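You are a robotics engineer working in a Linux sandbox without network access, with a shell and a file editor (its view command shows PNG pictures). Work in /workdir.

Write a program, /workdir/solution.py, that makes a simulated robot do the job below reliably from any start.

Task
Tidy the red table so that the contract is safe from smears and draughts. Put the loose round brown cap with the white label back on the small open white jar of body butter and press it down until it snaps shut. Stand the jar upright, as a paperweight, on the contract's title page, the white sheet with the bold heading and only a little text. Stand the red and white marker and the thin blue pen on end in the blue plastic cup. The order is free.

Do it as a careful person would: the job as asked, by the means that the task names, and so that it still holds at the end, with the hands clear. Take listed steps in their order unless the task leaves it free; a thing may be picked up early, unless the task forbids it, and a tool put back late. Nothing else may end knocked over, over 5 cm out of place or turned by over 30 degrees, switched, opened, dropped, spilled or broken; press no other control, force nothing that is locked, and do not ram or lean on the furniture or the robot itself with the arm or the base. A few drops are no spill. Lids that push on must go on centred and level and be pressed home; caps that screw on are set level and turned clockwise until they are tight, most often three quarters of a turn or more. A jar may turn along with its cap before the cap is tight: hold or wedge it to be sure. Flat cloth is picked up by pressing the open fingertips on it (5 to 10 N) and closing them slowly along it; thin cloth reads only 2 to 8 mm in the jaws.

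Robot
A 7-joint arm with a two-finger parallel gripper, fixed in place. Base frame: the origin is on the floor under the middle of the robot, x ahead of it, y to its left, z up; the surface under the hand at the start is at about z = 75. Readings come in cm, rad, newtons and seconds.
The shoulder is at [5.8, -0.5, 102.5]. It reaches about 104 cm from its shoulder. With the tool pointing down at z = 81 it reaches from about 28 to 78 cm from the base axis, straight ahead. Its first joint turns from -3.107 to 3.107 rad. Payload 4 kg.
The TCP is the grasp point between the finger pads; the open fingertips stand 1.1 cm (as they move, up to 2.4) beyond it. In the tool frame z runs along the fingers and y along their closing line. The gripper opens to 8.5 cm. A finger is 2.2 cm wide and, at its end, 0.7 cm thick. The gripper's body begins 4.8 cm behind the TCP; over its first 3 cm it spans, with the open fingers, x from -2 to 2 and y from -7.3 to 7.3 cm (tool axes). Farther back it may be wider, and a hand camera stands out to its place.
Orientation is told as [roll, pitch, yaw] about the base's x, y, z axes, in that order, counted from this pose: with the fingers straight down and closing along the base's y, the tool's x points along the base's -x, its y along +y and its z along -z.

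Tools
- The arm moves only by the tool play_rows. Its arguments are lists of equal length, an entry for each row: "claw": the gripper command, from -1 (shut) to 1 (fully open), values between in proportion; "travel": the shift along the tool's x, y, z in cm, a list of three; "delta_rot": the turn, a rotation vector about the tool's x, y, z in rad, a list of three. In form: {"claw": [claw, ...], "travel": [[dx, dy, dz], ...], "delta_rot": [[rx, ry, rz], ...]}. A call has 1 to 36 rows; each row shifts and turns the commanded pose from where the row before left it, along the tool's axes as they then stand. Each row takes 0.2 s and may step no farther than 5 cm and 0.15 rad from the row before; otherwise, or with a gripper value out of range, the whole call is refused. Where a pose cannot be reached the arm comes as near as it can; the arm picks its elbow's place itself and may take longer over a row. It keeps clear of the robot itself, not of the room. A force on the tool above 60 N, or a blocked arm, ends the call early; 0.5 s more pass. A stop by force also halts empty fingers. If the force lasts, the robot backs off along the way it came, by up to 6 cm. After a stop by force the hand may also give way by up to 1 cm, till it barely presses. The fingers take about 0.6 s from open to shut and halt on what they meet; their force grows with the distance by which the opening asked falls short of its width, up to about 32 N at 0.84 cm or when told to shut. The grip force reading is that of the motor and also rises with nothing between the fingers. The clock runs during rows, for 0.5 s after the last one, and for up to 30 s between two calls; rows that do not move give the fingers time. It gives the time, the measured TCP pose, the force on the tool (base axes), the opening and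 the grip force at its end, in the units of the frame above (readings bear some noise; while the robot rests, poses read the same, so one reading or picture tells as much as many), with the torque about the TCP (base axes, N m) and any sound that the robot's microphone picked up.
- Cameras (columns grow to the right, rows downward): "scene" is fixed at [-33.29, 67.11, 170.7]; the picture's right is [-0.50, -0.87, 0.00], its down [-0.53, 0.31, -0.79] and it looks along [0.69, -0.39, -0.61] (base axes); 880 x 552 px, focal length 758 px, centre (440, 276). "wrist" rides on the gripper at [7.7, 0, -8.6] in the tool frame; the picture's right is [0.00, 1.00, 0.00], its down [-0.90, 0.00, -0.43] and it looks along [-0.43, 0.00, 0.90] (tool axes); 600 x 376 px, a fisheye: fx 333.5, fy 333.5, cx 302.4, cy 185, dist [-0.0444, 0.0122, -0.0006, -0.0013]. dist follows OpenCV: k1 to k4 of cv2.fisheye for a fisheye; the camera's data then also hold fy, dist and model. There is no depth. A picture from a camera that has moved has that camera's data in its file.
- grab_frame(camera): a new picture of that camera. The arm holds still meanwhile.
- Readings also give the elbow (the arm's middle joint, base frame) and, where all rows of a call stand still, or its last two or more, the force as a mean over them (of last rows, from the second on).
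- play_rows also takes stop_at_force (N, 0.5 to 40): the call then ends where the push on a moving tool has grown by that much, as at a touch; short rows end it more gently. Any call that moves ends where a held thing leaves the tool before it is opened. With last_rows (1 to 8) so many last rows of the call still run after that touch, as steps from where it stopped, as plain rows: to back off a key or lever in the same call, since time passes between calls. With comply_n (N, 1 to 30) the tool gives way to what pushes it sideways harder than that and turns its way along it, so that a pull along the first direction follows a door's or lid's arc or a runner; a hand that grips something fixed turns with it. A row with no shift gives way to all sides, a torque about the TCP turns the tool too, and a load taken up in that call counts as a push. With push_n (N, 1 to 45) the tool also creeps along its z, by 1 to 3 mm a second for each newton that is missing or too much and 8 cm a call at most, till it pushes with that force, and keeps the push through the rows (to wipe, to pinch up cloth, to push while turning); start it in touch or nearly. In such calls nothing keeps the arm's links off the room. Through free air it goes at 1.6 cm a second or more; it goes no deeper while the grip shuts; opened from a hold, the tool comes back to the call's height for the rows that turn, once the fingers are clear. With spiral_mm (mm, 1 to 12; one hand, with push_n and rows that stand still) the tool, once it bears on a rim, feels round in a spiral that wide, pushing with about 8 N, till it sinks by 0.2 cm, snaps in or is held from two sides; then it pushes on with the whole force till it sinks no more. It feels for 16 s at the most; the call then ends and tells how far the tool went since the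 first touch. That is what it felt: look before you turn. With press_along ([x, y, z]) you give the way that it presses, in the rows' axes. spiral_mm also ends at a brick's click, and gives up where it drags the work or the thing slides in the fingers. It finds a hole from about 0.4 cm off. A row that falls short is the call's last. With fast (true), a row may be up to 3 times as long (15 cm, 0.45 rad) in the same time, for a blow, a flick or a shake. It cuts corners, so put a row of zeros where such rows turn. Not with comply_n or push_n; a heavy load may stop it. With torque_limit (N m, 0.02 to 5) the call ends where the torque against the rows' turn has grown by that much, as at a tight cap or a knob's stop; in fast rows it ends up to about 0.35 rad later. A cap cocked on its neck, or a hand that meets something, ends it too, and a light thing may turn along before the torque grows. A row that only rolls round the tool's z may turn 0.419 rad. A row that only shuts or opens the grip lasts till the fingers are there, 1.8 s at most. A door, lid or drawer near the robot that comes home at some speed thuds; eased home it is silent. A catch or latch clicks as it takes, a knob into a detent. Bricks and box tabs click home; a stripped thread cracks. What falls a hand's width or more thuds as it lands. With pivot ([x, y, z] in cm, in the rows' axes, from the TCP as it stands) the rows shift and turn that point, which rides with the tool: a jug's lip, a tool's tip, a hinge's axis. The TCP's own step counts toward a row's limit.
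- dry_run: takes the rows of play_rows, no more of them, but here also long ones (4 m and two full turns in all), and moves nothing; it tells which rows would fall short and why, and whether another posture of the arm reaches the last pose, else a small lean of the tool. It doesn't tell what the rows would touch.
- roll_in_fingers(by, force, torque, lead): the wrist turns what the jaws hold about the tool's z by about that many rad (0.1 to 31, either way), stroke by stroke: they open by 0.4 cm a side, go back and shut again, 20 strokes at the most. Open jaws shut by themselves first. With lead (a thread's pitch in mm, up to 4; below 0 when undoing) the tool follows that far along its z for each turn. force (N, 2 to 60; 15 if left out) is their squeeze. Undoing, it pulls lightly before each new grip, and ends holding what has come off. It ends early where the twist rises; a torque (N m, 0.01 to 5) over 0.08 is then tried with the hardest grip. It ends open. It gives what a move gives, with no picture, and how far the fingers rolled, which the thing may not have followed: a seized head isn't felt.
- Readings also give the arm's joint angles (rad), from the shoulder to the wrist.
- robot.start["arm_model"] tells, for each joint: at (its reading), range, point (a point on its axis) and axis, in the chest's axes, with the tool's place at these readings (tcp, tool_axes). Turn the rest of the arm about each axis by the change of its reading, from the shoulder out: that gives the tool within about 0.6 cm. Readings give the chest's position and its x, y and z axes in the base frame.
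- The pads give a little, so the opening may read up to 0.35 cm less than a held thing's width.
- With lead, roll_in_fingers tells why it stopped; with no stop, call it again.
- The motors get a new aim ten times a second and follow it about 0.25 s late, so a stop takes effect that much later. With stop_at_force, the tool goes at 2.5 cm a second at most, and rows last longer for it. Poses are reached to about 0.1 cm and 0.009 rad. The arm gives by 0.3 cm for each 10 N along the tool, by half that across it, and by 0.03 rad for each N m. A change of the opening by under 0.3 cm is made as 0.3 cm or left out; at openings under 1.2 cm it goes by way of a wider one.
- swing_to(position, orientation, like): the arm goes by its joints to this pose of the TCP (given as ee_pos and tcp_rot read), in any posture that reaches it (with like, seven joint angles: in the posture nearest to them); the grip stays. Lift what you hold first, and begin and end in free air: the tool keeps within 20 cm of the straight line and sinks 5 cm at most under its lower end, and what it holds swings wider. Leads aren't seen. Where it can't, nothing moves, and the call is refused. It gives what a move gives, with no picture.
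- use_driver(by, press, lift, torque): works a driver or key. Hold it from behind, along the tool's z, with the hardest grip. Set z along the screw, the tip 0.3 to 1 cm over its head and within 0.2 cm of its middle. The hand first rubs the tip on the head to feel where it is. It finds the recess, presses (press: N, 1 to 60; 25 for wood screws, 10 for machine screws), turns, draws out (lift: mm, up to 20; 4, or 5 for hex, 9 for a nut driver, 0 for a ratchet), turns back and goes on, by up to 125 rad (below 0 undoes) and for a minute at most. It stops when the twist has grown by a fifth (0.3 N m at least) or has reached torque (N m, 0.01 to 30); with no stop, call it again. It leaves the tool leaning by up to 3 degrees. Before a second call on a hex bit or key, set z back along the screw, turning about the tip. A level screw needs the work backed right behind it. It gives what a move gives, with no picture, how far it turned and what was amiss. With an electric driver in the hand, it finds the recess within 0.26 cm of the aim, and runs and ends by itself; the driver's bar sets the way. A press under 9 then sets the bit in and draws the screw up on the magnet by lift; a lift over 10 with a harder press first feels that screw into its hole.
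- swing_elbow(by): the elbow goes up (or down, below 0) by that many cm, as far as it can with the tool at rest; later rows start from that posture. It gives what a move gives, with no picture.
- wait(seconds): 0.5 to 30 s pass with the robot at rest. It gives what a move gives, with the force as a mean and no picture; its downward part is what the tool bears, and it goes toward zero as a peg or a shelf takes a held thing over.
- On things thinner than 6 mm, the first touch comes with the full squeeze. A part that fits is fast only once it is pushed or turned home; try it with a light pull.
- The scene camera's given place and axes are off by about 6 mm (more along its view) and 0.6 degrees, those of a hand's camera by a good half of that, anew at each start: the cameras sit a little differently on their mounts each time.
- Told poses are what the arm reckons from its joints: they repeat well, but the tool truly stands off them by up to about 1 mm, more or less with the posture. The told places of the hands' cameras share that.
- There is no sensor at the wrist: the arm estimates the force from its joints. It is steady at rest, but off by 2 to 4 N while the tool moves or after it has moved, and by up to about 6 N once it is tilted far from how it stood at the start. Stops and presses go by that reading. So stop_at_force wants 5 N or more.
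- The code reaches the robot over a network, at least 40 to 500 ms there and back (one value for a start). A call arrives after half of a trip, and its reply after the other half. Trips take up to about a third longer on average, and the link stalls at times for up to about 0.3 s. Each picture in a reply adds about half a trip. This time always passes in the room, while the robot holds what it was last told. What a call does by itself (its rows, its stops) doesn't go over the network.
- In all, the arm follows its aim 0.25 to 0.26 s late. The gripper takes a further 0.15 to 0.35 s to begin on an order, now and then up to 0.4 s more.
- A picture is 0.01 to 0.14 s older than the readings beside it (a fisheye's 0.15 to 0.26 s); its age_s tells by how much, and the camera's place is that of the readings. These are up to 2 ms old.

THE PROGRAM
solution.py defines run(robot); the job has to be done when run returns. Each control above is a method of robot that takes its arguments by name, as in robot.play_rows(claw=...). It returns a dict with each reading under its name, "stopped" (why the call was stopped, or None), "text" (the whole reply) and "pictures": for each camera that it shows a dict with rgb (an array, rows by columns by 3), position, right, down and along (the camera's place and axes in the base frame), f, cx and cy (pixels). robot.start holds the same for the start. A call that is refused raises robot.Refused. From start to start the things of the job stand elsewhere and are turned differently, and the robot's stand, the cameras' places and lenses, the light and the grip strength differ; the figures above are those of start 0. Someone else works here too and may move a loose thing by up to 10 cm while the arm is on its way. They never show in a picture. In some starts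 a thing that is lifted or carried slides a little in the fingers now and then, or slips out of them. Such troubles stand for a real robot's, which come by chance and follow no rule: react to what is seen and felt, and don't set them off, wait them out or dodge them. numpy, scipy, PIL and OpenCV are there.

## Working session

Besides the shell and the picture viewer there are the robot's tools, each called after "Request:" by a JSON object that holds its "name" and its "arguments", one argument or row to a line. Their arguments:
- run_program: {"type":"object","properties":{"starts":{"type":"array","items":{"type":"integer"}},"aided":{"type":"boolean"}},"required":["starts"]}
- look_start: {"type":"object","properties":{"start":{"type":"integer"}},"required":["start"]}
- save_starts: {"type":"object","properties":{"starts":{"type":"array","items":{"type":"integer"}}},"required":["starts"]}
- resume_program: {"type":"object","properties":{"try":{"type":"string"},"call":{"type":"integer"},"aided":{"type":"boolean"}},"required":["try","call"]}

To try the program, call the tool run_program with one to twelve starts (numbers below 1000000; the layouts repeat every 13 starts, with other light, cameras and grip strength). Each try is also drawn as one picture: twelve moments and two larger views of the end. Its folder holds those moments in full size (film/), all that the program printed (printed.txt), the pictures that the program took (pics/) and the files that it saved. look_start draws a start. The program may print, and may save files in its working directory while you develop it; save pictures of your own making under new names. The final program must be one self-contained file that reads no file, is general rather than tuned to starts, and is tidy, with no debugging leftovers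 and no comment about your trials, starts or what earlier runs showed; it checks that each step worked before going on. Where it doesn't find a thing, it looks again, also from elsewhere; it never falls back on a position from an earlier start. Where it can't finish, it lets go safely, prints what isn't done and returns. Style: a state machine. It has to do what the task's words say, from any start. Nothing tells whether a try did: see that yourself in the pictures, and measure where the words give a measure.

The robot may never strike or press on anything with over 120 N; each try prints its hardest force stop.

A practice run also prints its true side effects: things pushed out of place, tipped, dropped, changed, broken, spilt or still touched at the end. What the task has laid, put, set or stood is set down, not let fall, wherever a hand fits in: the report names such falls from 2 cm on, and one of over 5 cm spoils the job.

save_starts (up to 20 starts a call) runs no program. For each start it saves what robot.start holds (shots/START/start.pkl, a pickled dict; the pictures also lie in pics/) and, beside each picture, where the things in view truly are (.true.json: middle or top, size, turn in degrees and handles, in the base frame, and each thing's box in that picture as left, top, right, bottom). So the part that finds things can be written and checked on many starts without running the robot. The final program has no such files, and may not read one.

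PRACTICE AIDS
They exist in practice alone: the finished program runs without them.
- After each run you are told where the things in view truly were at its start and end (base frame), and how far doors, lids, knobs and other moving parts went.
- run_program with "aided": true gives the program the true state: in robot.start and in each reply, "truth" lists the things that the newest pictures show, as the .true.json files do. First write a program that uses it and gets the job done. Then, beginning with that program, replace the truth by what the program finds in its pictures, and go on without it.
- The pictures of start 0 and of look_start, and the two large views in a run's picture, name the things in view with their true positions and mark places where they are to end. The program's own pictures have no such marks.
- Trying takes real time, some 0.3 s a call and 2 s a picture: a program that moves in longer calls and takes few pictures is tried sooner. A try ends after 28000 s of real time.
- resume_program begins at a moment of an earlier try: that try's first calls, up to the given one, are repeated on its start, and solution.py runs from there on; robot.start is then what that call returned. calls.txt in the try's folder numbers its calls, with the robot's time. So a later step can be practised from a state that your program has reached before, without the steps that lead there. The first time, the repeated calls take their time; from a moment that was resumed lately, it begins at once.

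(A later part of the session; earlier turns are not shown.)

View /tmp/m0.png

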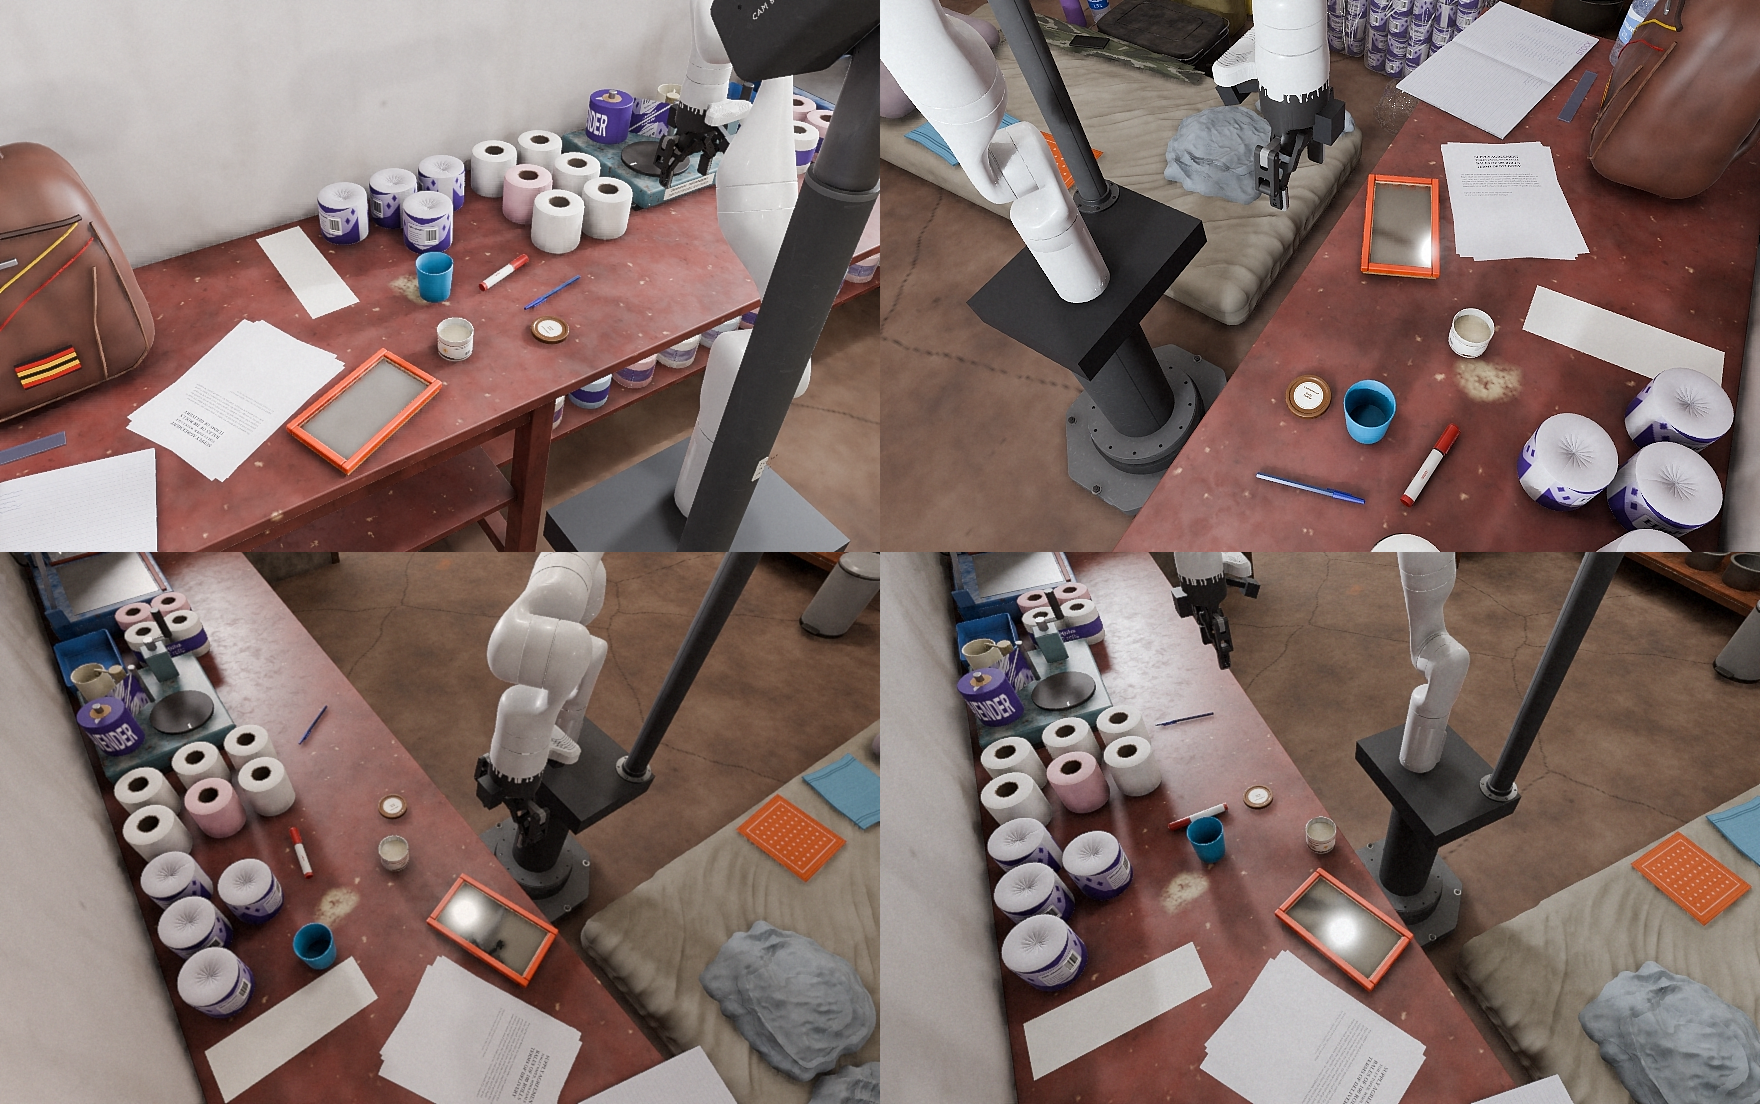

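View /tmp/m1.png

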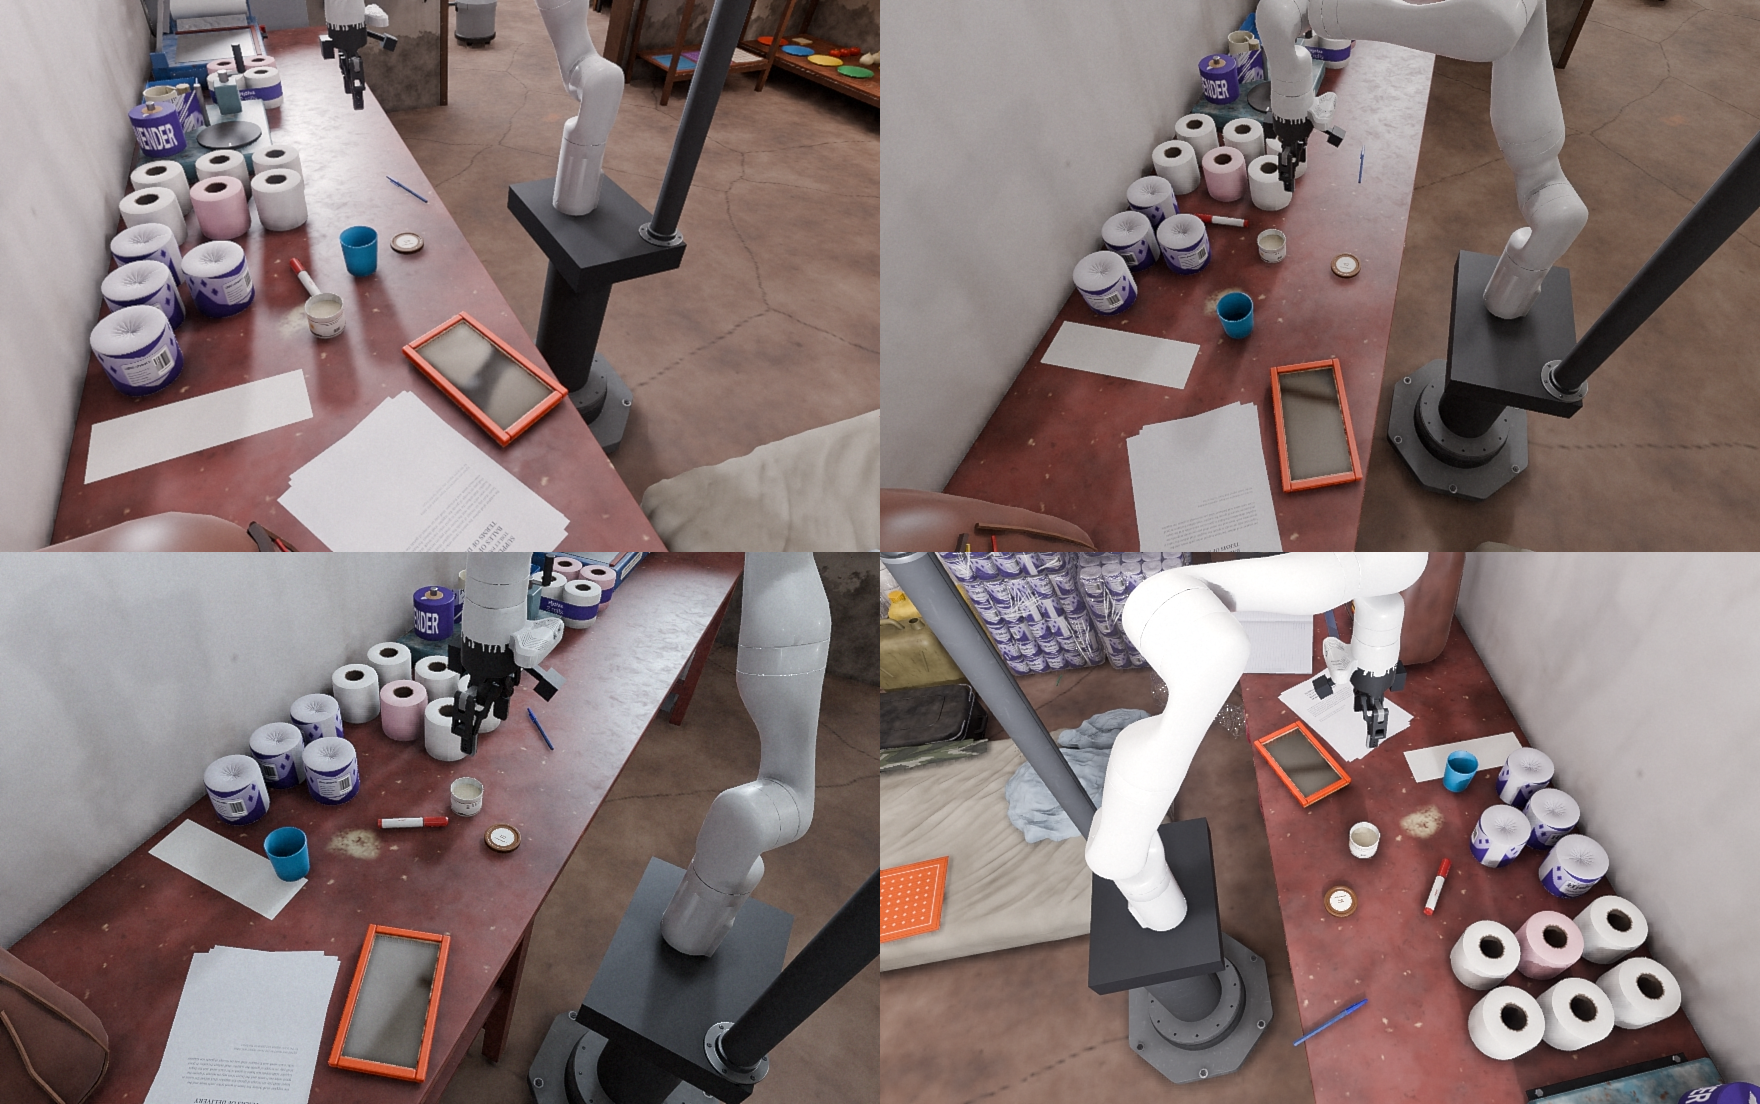

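View /tmp/m2.png

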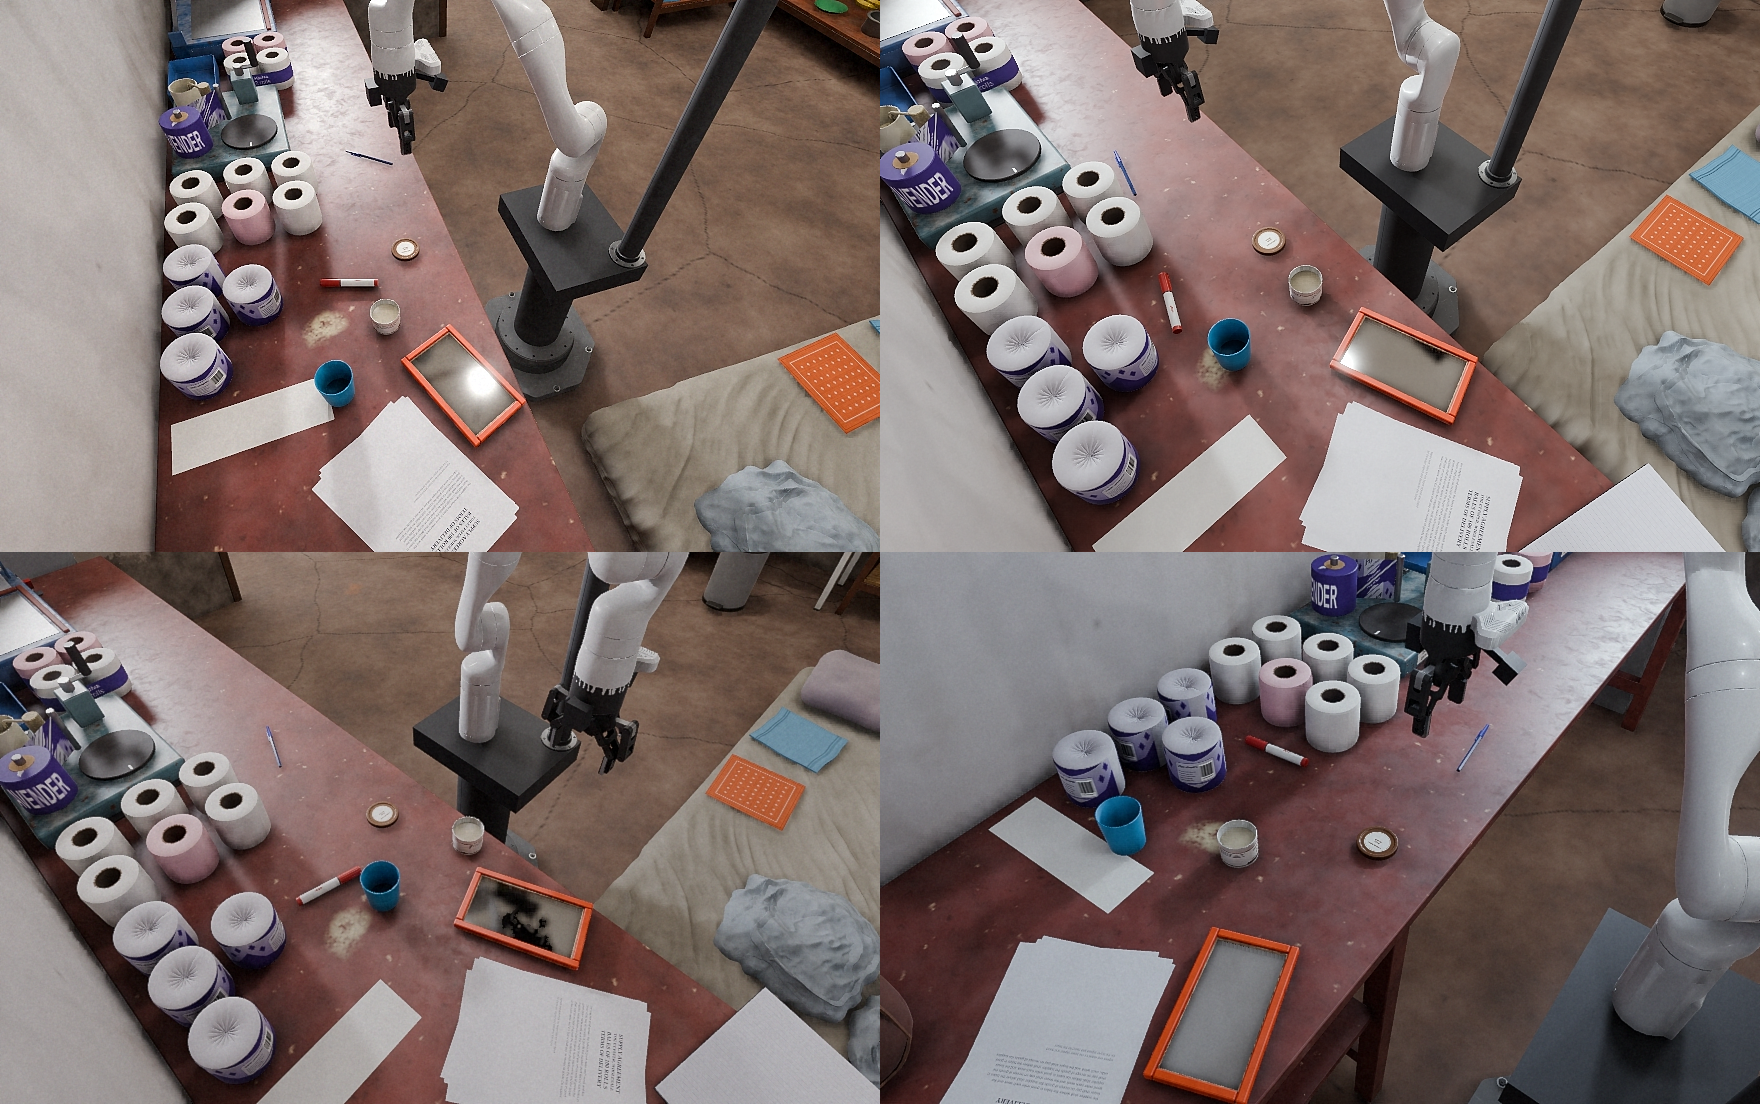

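```bash
mkdir -p /workdir/dev && cd /workdir && cat > dev/base.py <<'EOF'
import numpy as np
import cv2
from scipy.spatial.transform import Rotation as Rot

R_DOWN = np.diag([-1.0, 1.0, -1.0])
CAM_AT = np.array([7.7, 0.0, -8.6])

def rot(v): return Rot.from_rotvec(v).as_matrix()
def rotvec(R): return Rot.from_matrix(R).as_rotvec()
def from_rpy(a): return Rot.from_euler('xyz', a).as_matrix() @ R_DOWN
def to_rpy(R): return Rot.from_matrix(R @ R_DOWN).as_euler('xyz')
def unit(v):
    v = np.asarray(v, float); return v / np.linalg.norm(v)

class Arm:
    def __init__(s, start):
        m = start['arm_model']
        s.at = np.array(m['at']); s.range = np.array(m['range'])
        o = np.array(start['chest position'])
        s.point = np.array(m['point']) + o; s.axis = np.array([unit(a) for a in m['axis']])
        s.tcp = np.array(m['tcp']) + o; s.R = np.array(m['tool_axes']).T
    def fk(s, q):
        R = np.eye(3); t = np.zeros(3); P = []; A = []
        for i in range(7):
            P.append(R @ s.point[i] + t); A.append(R @ s.axis[i])
            Ri = rot(s.axis[i] * (q[i] - s.at[i]))
            t = t + R @ (s.point[i] - Ri @ s.point[i]); R = R @ Ri
        return R @ s.tcp + t, R @ s.R, np.array(P), np.array(A)
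    def ik(s, p, R, q0, n=60):
        q = np.array(q0, float)
        for k in range(n):
            t, Rc, P, A = s.fk(q)
            e = np.r_[(p - t) / 30, rotvec(R @ Rc.T)]
            if np.linalg.norm(e) < 1e-3: return q
            J = np.vstack([np.cross(A, t - P).T / 30, A.T])
            d = J.T @ np.linalg.solve(J @ J.T + 1e-3 * np.eye(6), e)
            d *= min(1, 0.4 / np.abs(d).max())
            q = np.clip(q + d, s.range[:, 0] + .05, s.range[:, 1] - .05)
        return None

def tool(az, tilt=0.0):
    """camera side toward az; tilt leans the fingers toward az"""
    return rot([0, 0, az + np.pi]) @ rot([0, tilt, 0]) @ R_DOWN
EOF
cat > /tmp/t.py <<'EOF'
import sys; sys.path.insert(0,'/workdir/dev')
from base import *
import pickle
d=pickle.load(open('/workdir/shots/13/start.pkl','rb'))
a=Arm(d)
np.set_printoptions(precision=3,suppress=True)
print(a.fk(np.zeros(7)))
print(tool(0,0.44))
for y in (-35,0,35):
    print(a.ik(np.array([57,y,114.]),tool(np.arctan2(y,57),0.44),[-np.arctan2(y,57),.4,0,1.3,0,1.3,0]))
print(d['pictures']['scene']['along'])
for s in range(20):
    d=pickle.load(open(f'/workdir/shots/{s}/start.pkl','rb'))
    print(s,Arm(d).fk(np.zeros(7))[0], d['pictures']['wrist']['dist'],d['pictures']['wrist']['cx'],d['pictures']['wrist']['cy'], d['pictures']['scene'].get('dist'))
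from PIL import Image
ims=[pickle.load(open(f'/workdir/shots/{s}/start.pkl','rb'))['pictures']['wrist']['rgb'] for s in range(1,13)]
Image.fromarray(np.vstack([np.hstack(ims[3*k:3*k+3]) for k in range(4)])).save('/tmp/w.png')
EOF
python3 /tmp/t.py
```

```text
(array([  5.992,   0.135, 206.942]), array([[-1., -0.,  0.],
       [ 0., -1.,  0.],
       [ 0.,  0.,  1.]]), array([[  6.   ,  -0.01 ,  89.64 ],
       [  5.996,  -0.551, 102.48 ],
       [  5.995,  -1.182, 123.523],
       [  5.997,  -0.545, 144.553],
       [  5.998,   0.098, 165.399],
       [  5.989,   0.12 , 175.992],
       [  5.991,   0.136, 192.742]]), array([[ 0.,  0.,  1.],
       [-0.,  1.,  0.],
       [ 0.,  0., -1.],
       [ 0.,  1., -0.],
       [-0., -0., -1.],
       [ 0.,  1., -0.],
       [-0., -0., -1.]]))
[[ 0.905 -0.     0.426]
 [-0.    -1.    -0.   ]
 [ 0.426  0.    -0.905]]
[-0.263  0.454  0.627  1.128 -0.383  1.212  0.291]
[-0.009  0.154 -0.006  1.483 -0.     1.065  0.003]
[ 0.284  0.487 -0.607  1.095  0.391  1.21  -0.284]
[ 0.512 -0.499 -0.699]
0 [  5.997   0.128 206.953] [-0.044  0.012 -0.001 -0.001] 302.4 185.0 None
1 [  5.985   0.132 206.935] [-0.044  0.012 -0.001 -0.001] 302.4 185.0 None
2 [  6.003   0.136 206.943] [-0.044  0.012 -0.001 -0.001] 302.4 185.0 None
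3 [  5.999   0.118 206.95 ] [-0.044  0.012 -0.001 -0.001] 302.4 185.0 None
4 [  5.99    0.128 206.962] [-0.044  0.012 -0.001 -0.001] 302.4 185.0 None
5 [  6.007   0.119 206.967] [-0.044  0.012 -0.001 -0.001] 302.4 185.0 None
6 [  5.99    0.109 206.957] [-0.044  0.012 -0.001 -0.001] 302.4 185.0 None
7 [  6.01    0.148 206.945] [-0.044  0.012 -0.001 -0.001] 302.4 185.0 None
8 [  5.981   0.134 206.953] [-0.044  0.012 -0.001 -0.001] 302.4 185.0 None
9 [  5.99    0.134 206.934] [-0.044  0.012 -0.001 -0.001] 302.4 185.0 None
10 [  6.008   0.13  206.948] [-0.044  0.012 -0.001 -0.001] 302.4 185.0 None
11 [  6.019   0.144 206.953] [-0.044  0.012 -0.001 -0.001] 302.4 185.0 None
12 [  5.988   0.139 206.961] [-0.044  0.012 -0.001 -0.001] 302.4 185.0 None
13 [  5.992   0.135 206.942] [-0.044  0.012 -0.001 -0.001] 302.4 185.0 None
14 [  5.991   0.127 206.92 ] [-0.044  0.012 -0.001 -0.001] 302.4 185.0 None
15 [  6.023   0.117 206.957] [-0.044  0.012 -0.001 -0.001] 302.4 185.0 None
16 [  6.019   0.146 206.963] [-0.044  0.012 -0.001 -0.001] 302.4 185.0 None
17 [  6.015   0.122 206.962] [-0.044  0.012 -0.001 -0.001] 302.4 185.0 None
18 [  5.999   0.135 206.952] [-0.044  0.012 -0.001 -0.001] 302.4 185.0 None
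19 [  5.988   0.113 206.945] [-0.044  0.012 -0.001 -0.001] 302.4 185.0 None
```

View /tmp/w.png

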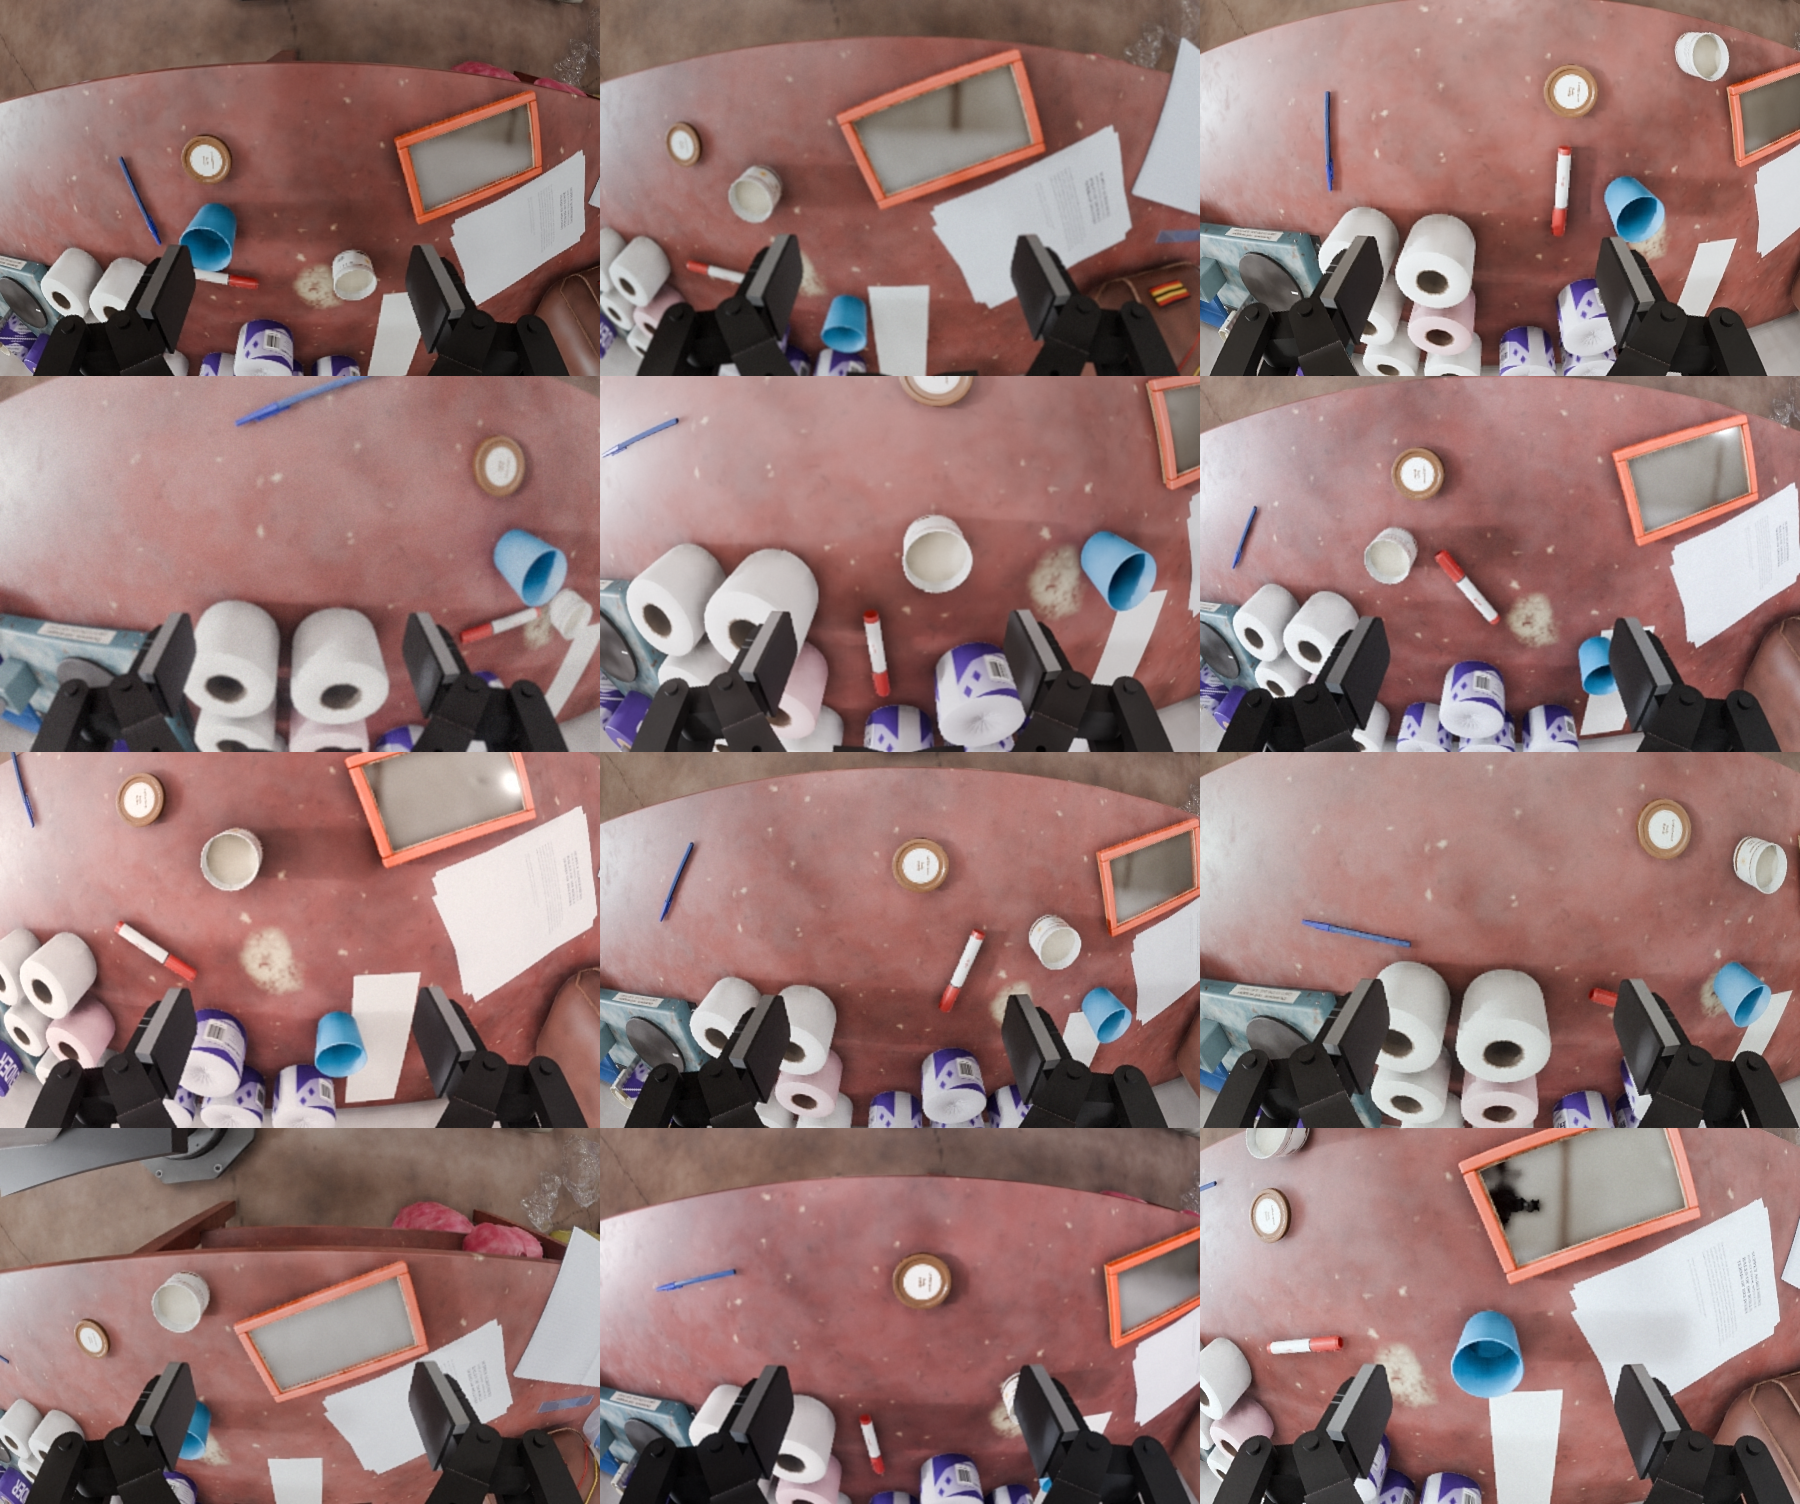

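```bash
cd /workdir && cat dev/base.py > solution.py && cat >> solution.py <<'EOF'

import pickle
def run(robot):
    np.set_printoptions(precision=3, suppress=True)
    arm = Arm(robot.start)
    log = []
    def show(tag, r):
        print(tag, list(r['pictures'].keys()) if 'pictures' in r else None); print(r['text'])
    def swing(p, R, q0):
        q = arm.ik(np.array(p, float), R, q0)
        print('ik', q)
        try:
            r = robot.swing_to(position=list(map(float, p)), orientation=list(map(float, to_rpy(R))), like=list(map(float, q if q is not None else q0)))
        except robot.Refused as e:
            print('refused', e); return None
        print(r['clock'], r['ee_pos'], r['joint angles'], r['wrist_force'])
        return r
    def shot(cam):
        r = robot.grab_frame(camera=cam)
        log.append(r); return r
    for y in (-35, 0, 35):
        az = np.arctan2(y, 57)
        r = swing([57, y, 112], tool(az, .44), [-az, .4, 0, 1.3, 0, 1.3, 0])
        r2 = shot('wrist')
    show('swing', r); show('grab', r2); print(r2.keys())
    r = robot.play_rows(claw=[1]*3, travel=[[0,0,-1]]*3, delta_rot=[[0,0,0]]*3); show('rows', r)
    r = robot.dry_run(claw=[1]*3, travel=[[0,0,-1]]*3, delta_rot=[[0,0,0]]*3); show('dry', r); print(r.keys())
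    sc = robot.start['pictures']['scene']
    c = sc['position'] + sc['along'] * 58
    va = np.arctan2(sc['along'][1], sc['along'][0])
    az = np.arctan2(c[1], c[0])
    for k, (a, claw) in enumerate([(va + np.pi/2, 1), (va, 1), (va, -1), (va+np.pi, -1)]):
        R = tool(a, 0)
        R = rot(sc['right'] * -0.6) @ R if 0 else R
        r = swing(c + [0, 0, -13], R, [-az, .4, 0, 1.3, 0, 1.3, 0])
        r = robot.play_rows(claw=[claw]*6, travel=[[0,0,0]]*6, delta_rot=[[0,0,0]]*6)
        print(r['gripper_width'], r['grasp_force'])
        shot('scene')
    for claw in (-1, -.75, -.5, 0, .5, .75, 1):
        r = robot.play_rows(claw=[claw], travel=[[0,0,0]], delta_rot=[[0,0,0]])
        print(claw, r['clock'], r['gripper_width'], r['grasp_force'])
        shot('wrist')
    pickle.dump(log, open('log.pkl', 'wb'))
EOF
```

```text
(no output)
```

Request:
{"name": "run_program", "arguments": {
  "starts": [13]
}}

```text
start 13: the program ran to its end; ended at 53 s after 34 calls; force stops 0; side effects: none; picture: runs/002_start13/film.png
truly, at the start (base frame, cm): body butter jar middle [51.4, 16.7, 77.5], turned 169.0 degrees; title contract sheet middle [60.2, 53.5, 75.1], its own corners [[57.9, 35.5, 75.1], [76.4, 45.3, 75.1], [62.5, 71.5, 75.1], [44.0, 61.7, 75.0]], 100% lying open; marker pen middle [65.0, -2.8, 75.9], turned -74.0 degrees; cup blue top [67.1, 12.2, 75.9], turned -47.0 degrees; pen middle [55.5, -7.9, 75.4], turned 101.0 degrees; plain toilet roll middle [70.0, -19.0, 79.9], turned -150.0 degrees; plain toilet roll middle [69.0, -31.0, 79.9], turned 0.0 degrees; jar cap middle [47.0, -1.0, 75.5], turned 0.0 degrees; plain toilet roll middle [82.0, -19.5, 79.9], turned -80.0 degrees; plain toilet roll middle [81.0, -32.0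, 79.9], turned 70.0 degrees; plastic cup middle [67.1, 12.2, 78.8], turned -47.0 degrees; wrapped toilet roll middle [83.0, 5.0, 79.9], turned -15.0 degrees
truly, at the end (base frame, cm): body butter jar middle [51.4, 16.7, 77.5], turned 169.0 degrees; title contract sheet middle [60.2, 53.5, 75.1], its own corners [[57.9, 35.5, 75.1], [76.4, 45.3, 75.1], [62.5, 71.5, 75.1], [44.0, 61.7, 75.0]], 100% lying open; marker pen middle [65.0, -2.8, 75.9], turned -74.0 degrees; cup blue top [67.1, 12.2, 75.9], turned -47.0 degrees; pen middle [55.5, -7.9, 75.4], turned 101.0 degrees; mirror middle [45.8, 36.8, 76.1], turned 22.0 degrees; middle contract sheet middle [60.6, 53.7, 75.1], its own corners [[57.0, 35.9, 75.1], [76.2, 44.4, 75.1], [64.2, 71.5, 75.0], [45.0, 63.0, 75.0]], 100% lying open; last contract sheet middle [61.2, 54.0, 75.0], its own corners [[60.5, 35.8, 75.0], [78.1, 47.3, 75.0], [61.9, 72.2, 75.0], [44.3, 60.7, 75.0]], 100% lying open; plastic cup middle [67.1, 12.2, 78.8], turned -47.0 degrees; jar cap middle [47.0, -1.0, 75.5], turned 0.0 degrees
truly, parts that move: roll wrapper turntable turns from 0 (shut) to 360 (open) degrees: 0 at the start, 0 to 0 on the way, 0 at the end
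ik [-0.255  0.454  0.622  1.192 -0.387  1.15   0.305]
8.8 [57.02, -35.03, 111.96] [-0.286, 0.45, 0.571, 1.187, -0.36, 1.147, 0.29] [0.9, 0.5, 2.8]
ik [-0.009  0.159 -0.007  1.541  0.     1.002  0.003]
11.6 [57.0, 0.02, 112.01] [0.007, 0.157, 0.007, 1.543, 0.002, 1.0, -0.003] [1.6, 1.3, 1.9]
ik [ 0.276  0.487 -0.602  1.159  0.393  1.148 -0.297]
14.4 [57.04, 35.0, 111.99] [0.283, 0.483, -0.588, 1.162, 0.389, 1.143, -0.297] [1.7, 2.3, 1.0]
swing []
clock: 14.4
ee_pos: [57.04, 35.0, 111.99]
tcp_rot: [0.002, 0.443, -2.594]
wrist_force: [1.7, 2.3, 1.0]
moment: [-0.27, 0.02, -0.11]
gripper_width: 8.53
grasp_force: 0.1
joint angles: [0.283, 0.483, -0.588, 1.162, 0.389, 1.143, -0.297]
elbow: [24.71, 4.81, 139.93]
chest position: [0.0, -0.01, 102.48]
chest axes: [[1.0, 0.0001, 0.0], [-0.0001, 1.0, 0.0], [0.0, 0.0, 1.0]]
grab ['wrist']
taken
dict_keys(['stopped', 'text', 'taken', 'pictures'])
rows []
clock: 15.9
ee_pos: [55.87, 34.36, 114.76]
tcp_rot: [0.002, 0.443, -2.594]
wrist_force: [1.8, 1.6, 2.2]
moment: [-0.34, 0.25, -0.19]
gripper_width: 8.53
grasp_force: 0.0
joint angles: [0.279, 0.449, -0.595, 1.126, 0.367, 1.208, -0.281]
elbow: [23.42, 4.29, 140.59]
joints allow a turn about the tool's z of: [2.967, -3.665]
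chest position: [0.0, -0.01, 102.48]
chest axes: [[1.0, 0.0, 0.0], [0.0, 1.0, 0.0], [0.0, 0.0, 1.0]]
dry []
every row is in reach
dict_keys(['stopped', 'text', 'every row is in reach', 'pictures'])
ik [ 0.292  0.579 -0.882  1.465  0.452  1.31  -0.411]
17.9 [38.01, 34.42, 99.21] [0.29, 0.576, -0.878, 1.468, 0.447, 1.306, -0.401] [-1.2, 0.2, 2.9]
8.53 0.1
ik [ 0.427  0.504 -0.62   1.47   0.299  1.263 -1.852]
25.1 [38.05, 34.47, 99.17] [0.436, 0.497, -0.602, 1.477, 0.288, 1.253, -1.838] [-0.4, 1.3, 1.5]
8.53 0.0
ik [ 0.427  0.504 -0.62   1.47   0.299  1.263 -1.852]
28.1 [38.03, 34.46, 99.18] [0.436, 0.497, -0.602, 1.477, 0.288, 1.253, -1.838] [-0.4, 1.3, 1.6]
0.0 33.2
ik [ 0.238  0.626 -1.005  1.463  0.532  1.344  1.093]
40.5 [38.01, 34.48, 99.22] [0.244, 0.621, -0.993, 1.463, 0.524, 1.34, 1.1] [0.0, 0.9, 3.8]
0.0 33.2
-1 43.5 0.0 33.0
-0.75 45.1 1.08 0.0
-0.5 46.6 2.08 0.0
0 48.2 4.29 0.0
0.5 49.8 6.4 0.1
0.75 51.3 7.48 0.1
1 52.7 8.48 0.0
```

```bash
cd /workdir/runs/002_start13; ls . pics; cat calls.txt | head -20; python3 -c "
from PIL import Image
import glob, numpy as np
w=[np.array(Image.open(f)) for f in sorted(glob.glob('pics/*wrist.png'))]
s=[np.array(Image.open(f)) for f in sorted(glob.glob('pics/*scene.png'))]
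print(len(w),len(s))
w=w[-10:]
w+= [w[0]*0]*2
Image.fromarray(np.vstack([np.hstack(w[3*k:3*k+3]) for k in range(4)])).save('/tmp/w.png')
s=[x[:,200:680] for x in s[-4:]]
Image.fromarray(np.hstack(s)).save('/tmp/s.png')
"
```

```text
.:
calls.txt
film
film.png
log.pkl
pics
printed.txt
solution.py

pics:
000_scene.json
000_scene.png
000_wrist.json
000_wrist.png
003_wrist.json
003_wrist.png
005_wrist.json
005_wrist.png
008_wrist.json
008_wrist.png
014_scene.json
014_scene.png
018_scene.json
018_scene.png
021_scene.json
021_scene.png
025_scene.json
025_scene.png
027_wrist.json
027_wrist.png
029_wrist.json
029_wrist.png
031_wrist.json
031_wrist.png
034_wrist.json
034_wrist.png
036_wrist.json
036_wrist.png
038_wrist.json
038_wrist.png
040_wrist.json
040_wrist.png
1 8.8 s swing_to
2 9.0 s grab_frame
3 11.6 s swing_to
4 11.8 s grab_frame
5 14.4 s swing_to
6 14.6 s grab_frame
7 15.9 s play_rows
8 16.1 s dry_run
9 17.9 s swing_to
10 19.8 s play_rows
11 19.9 s grab_frame
12 25.1 s swing_to
13 27.0 s play_rows
14 27.1 s grab_frame
15 28.1 s swing_to
16 30.9 s play_rows
17 31.0 s grab_frame
18 40.5 s swing_to
19 42.4 s play_rows
20 42.5 s grab_frame
11 5
```

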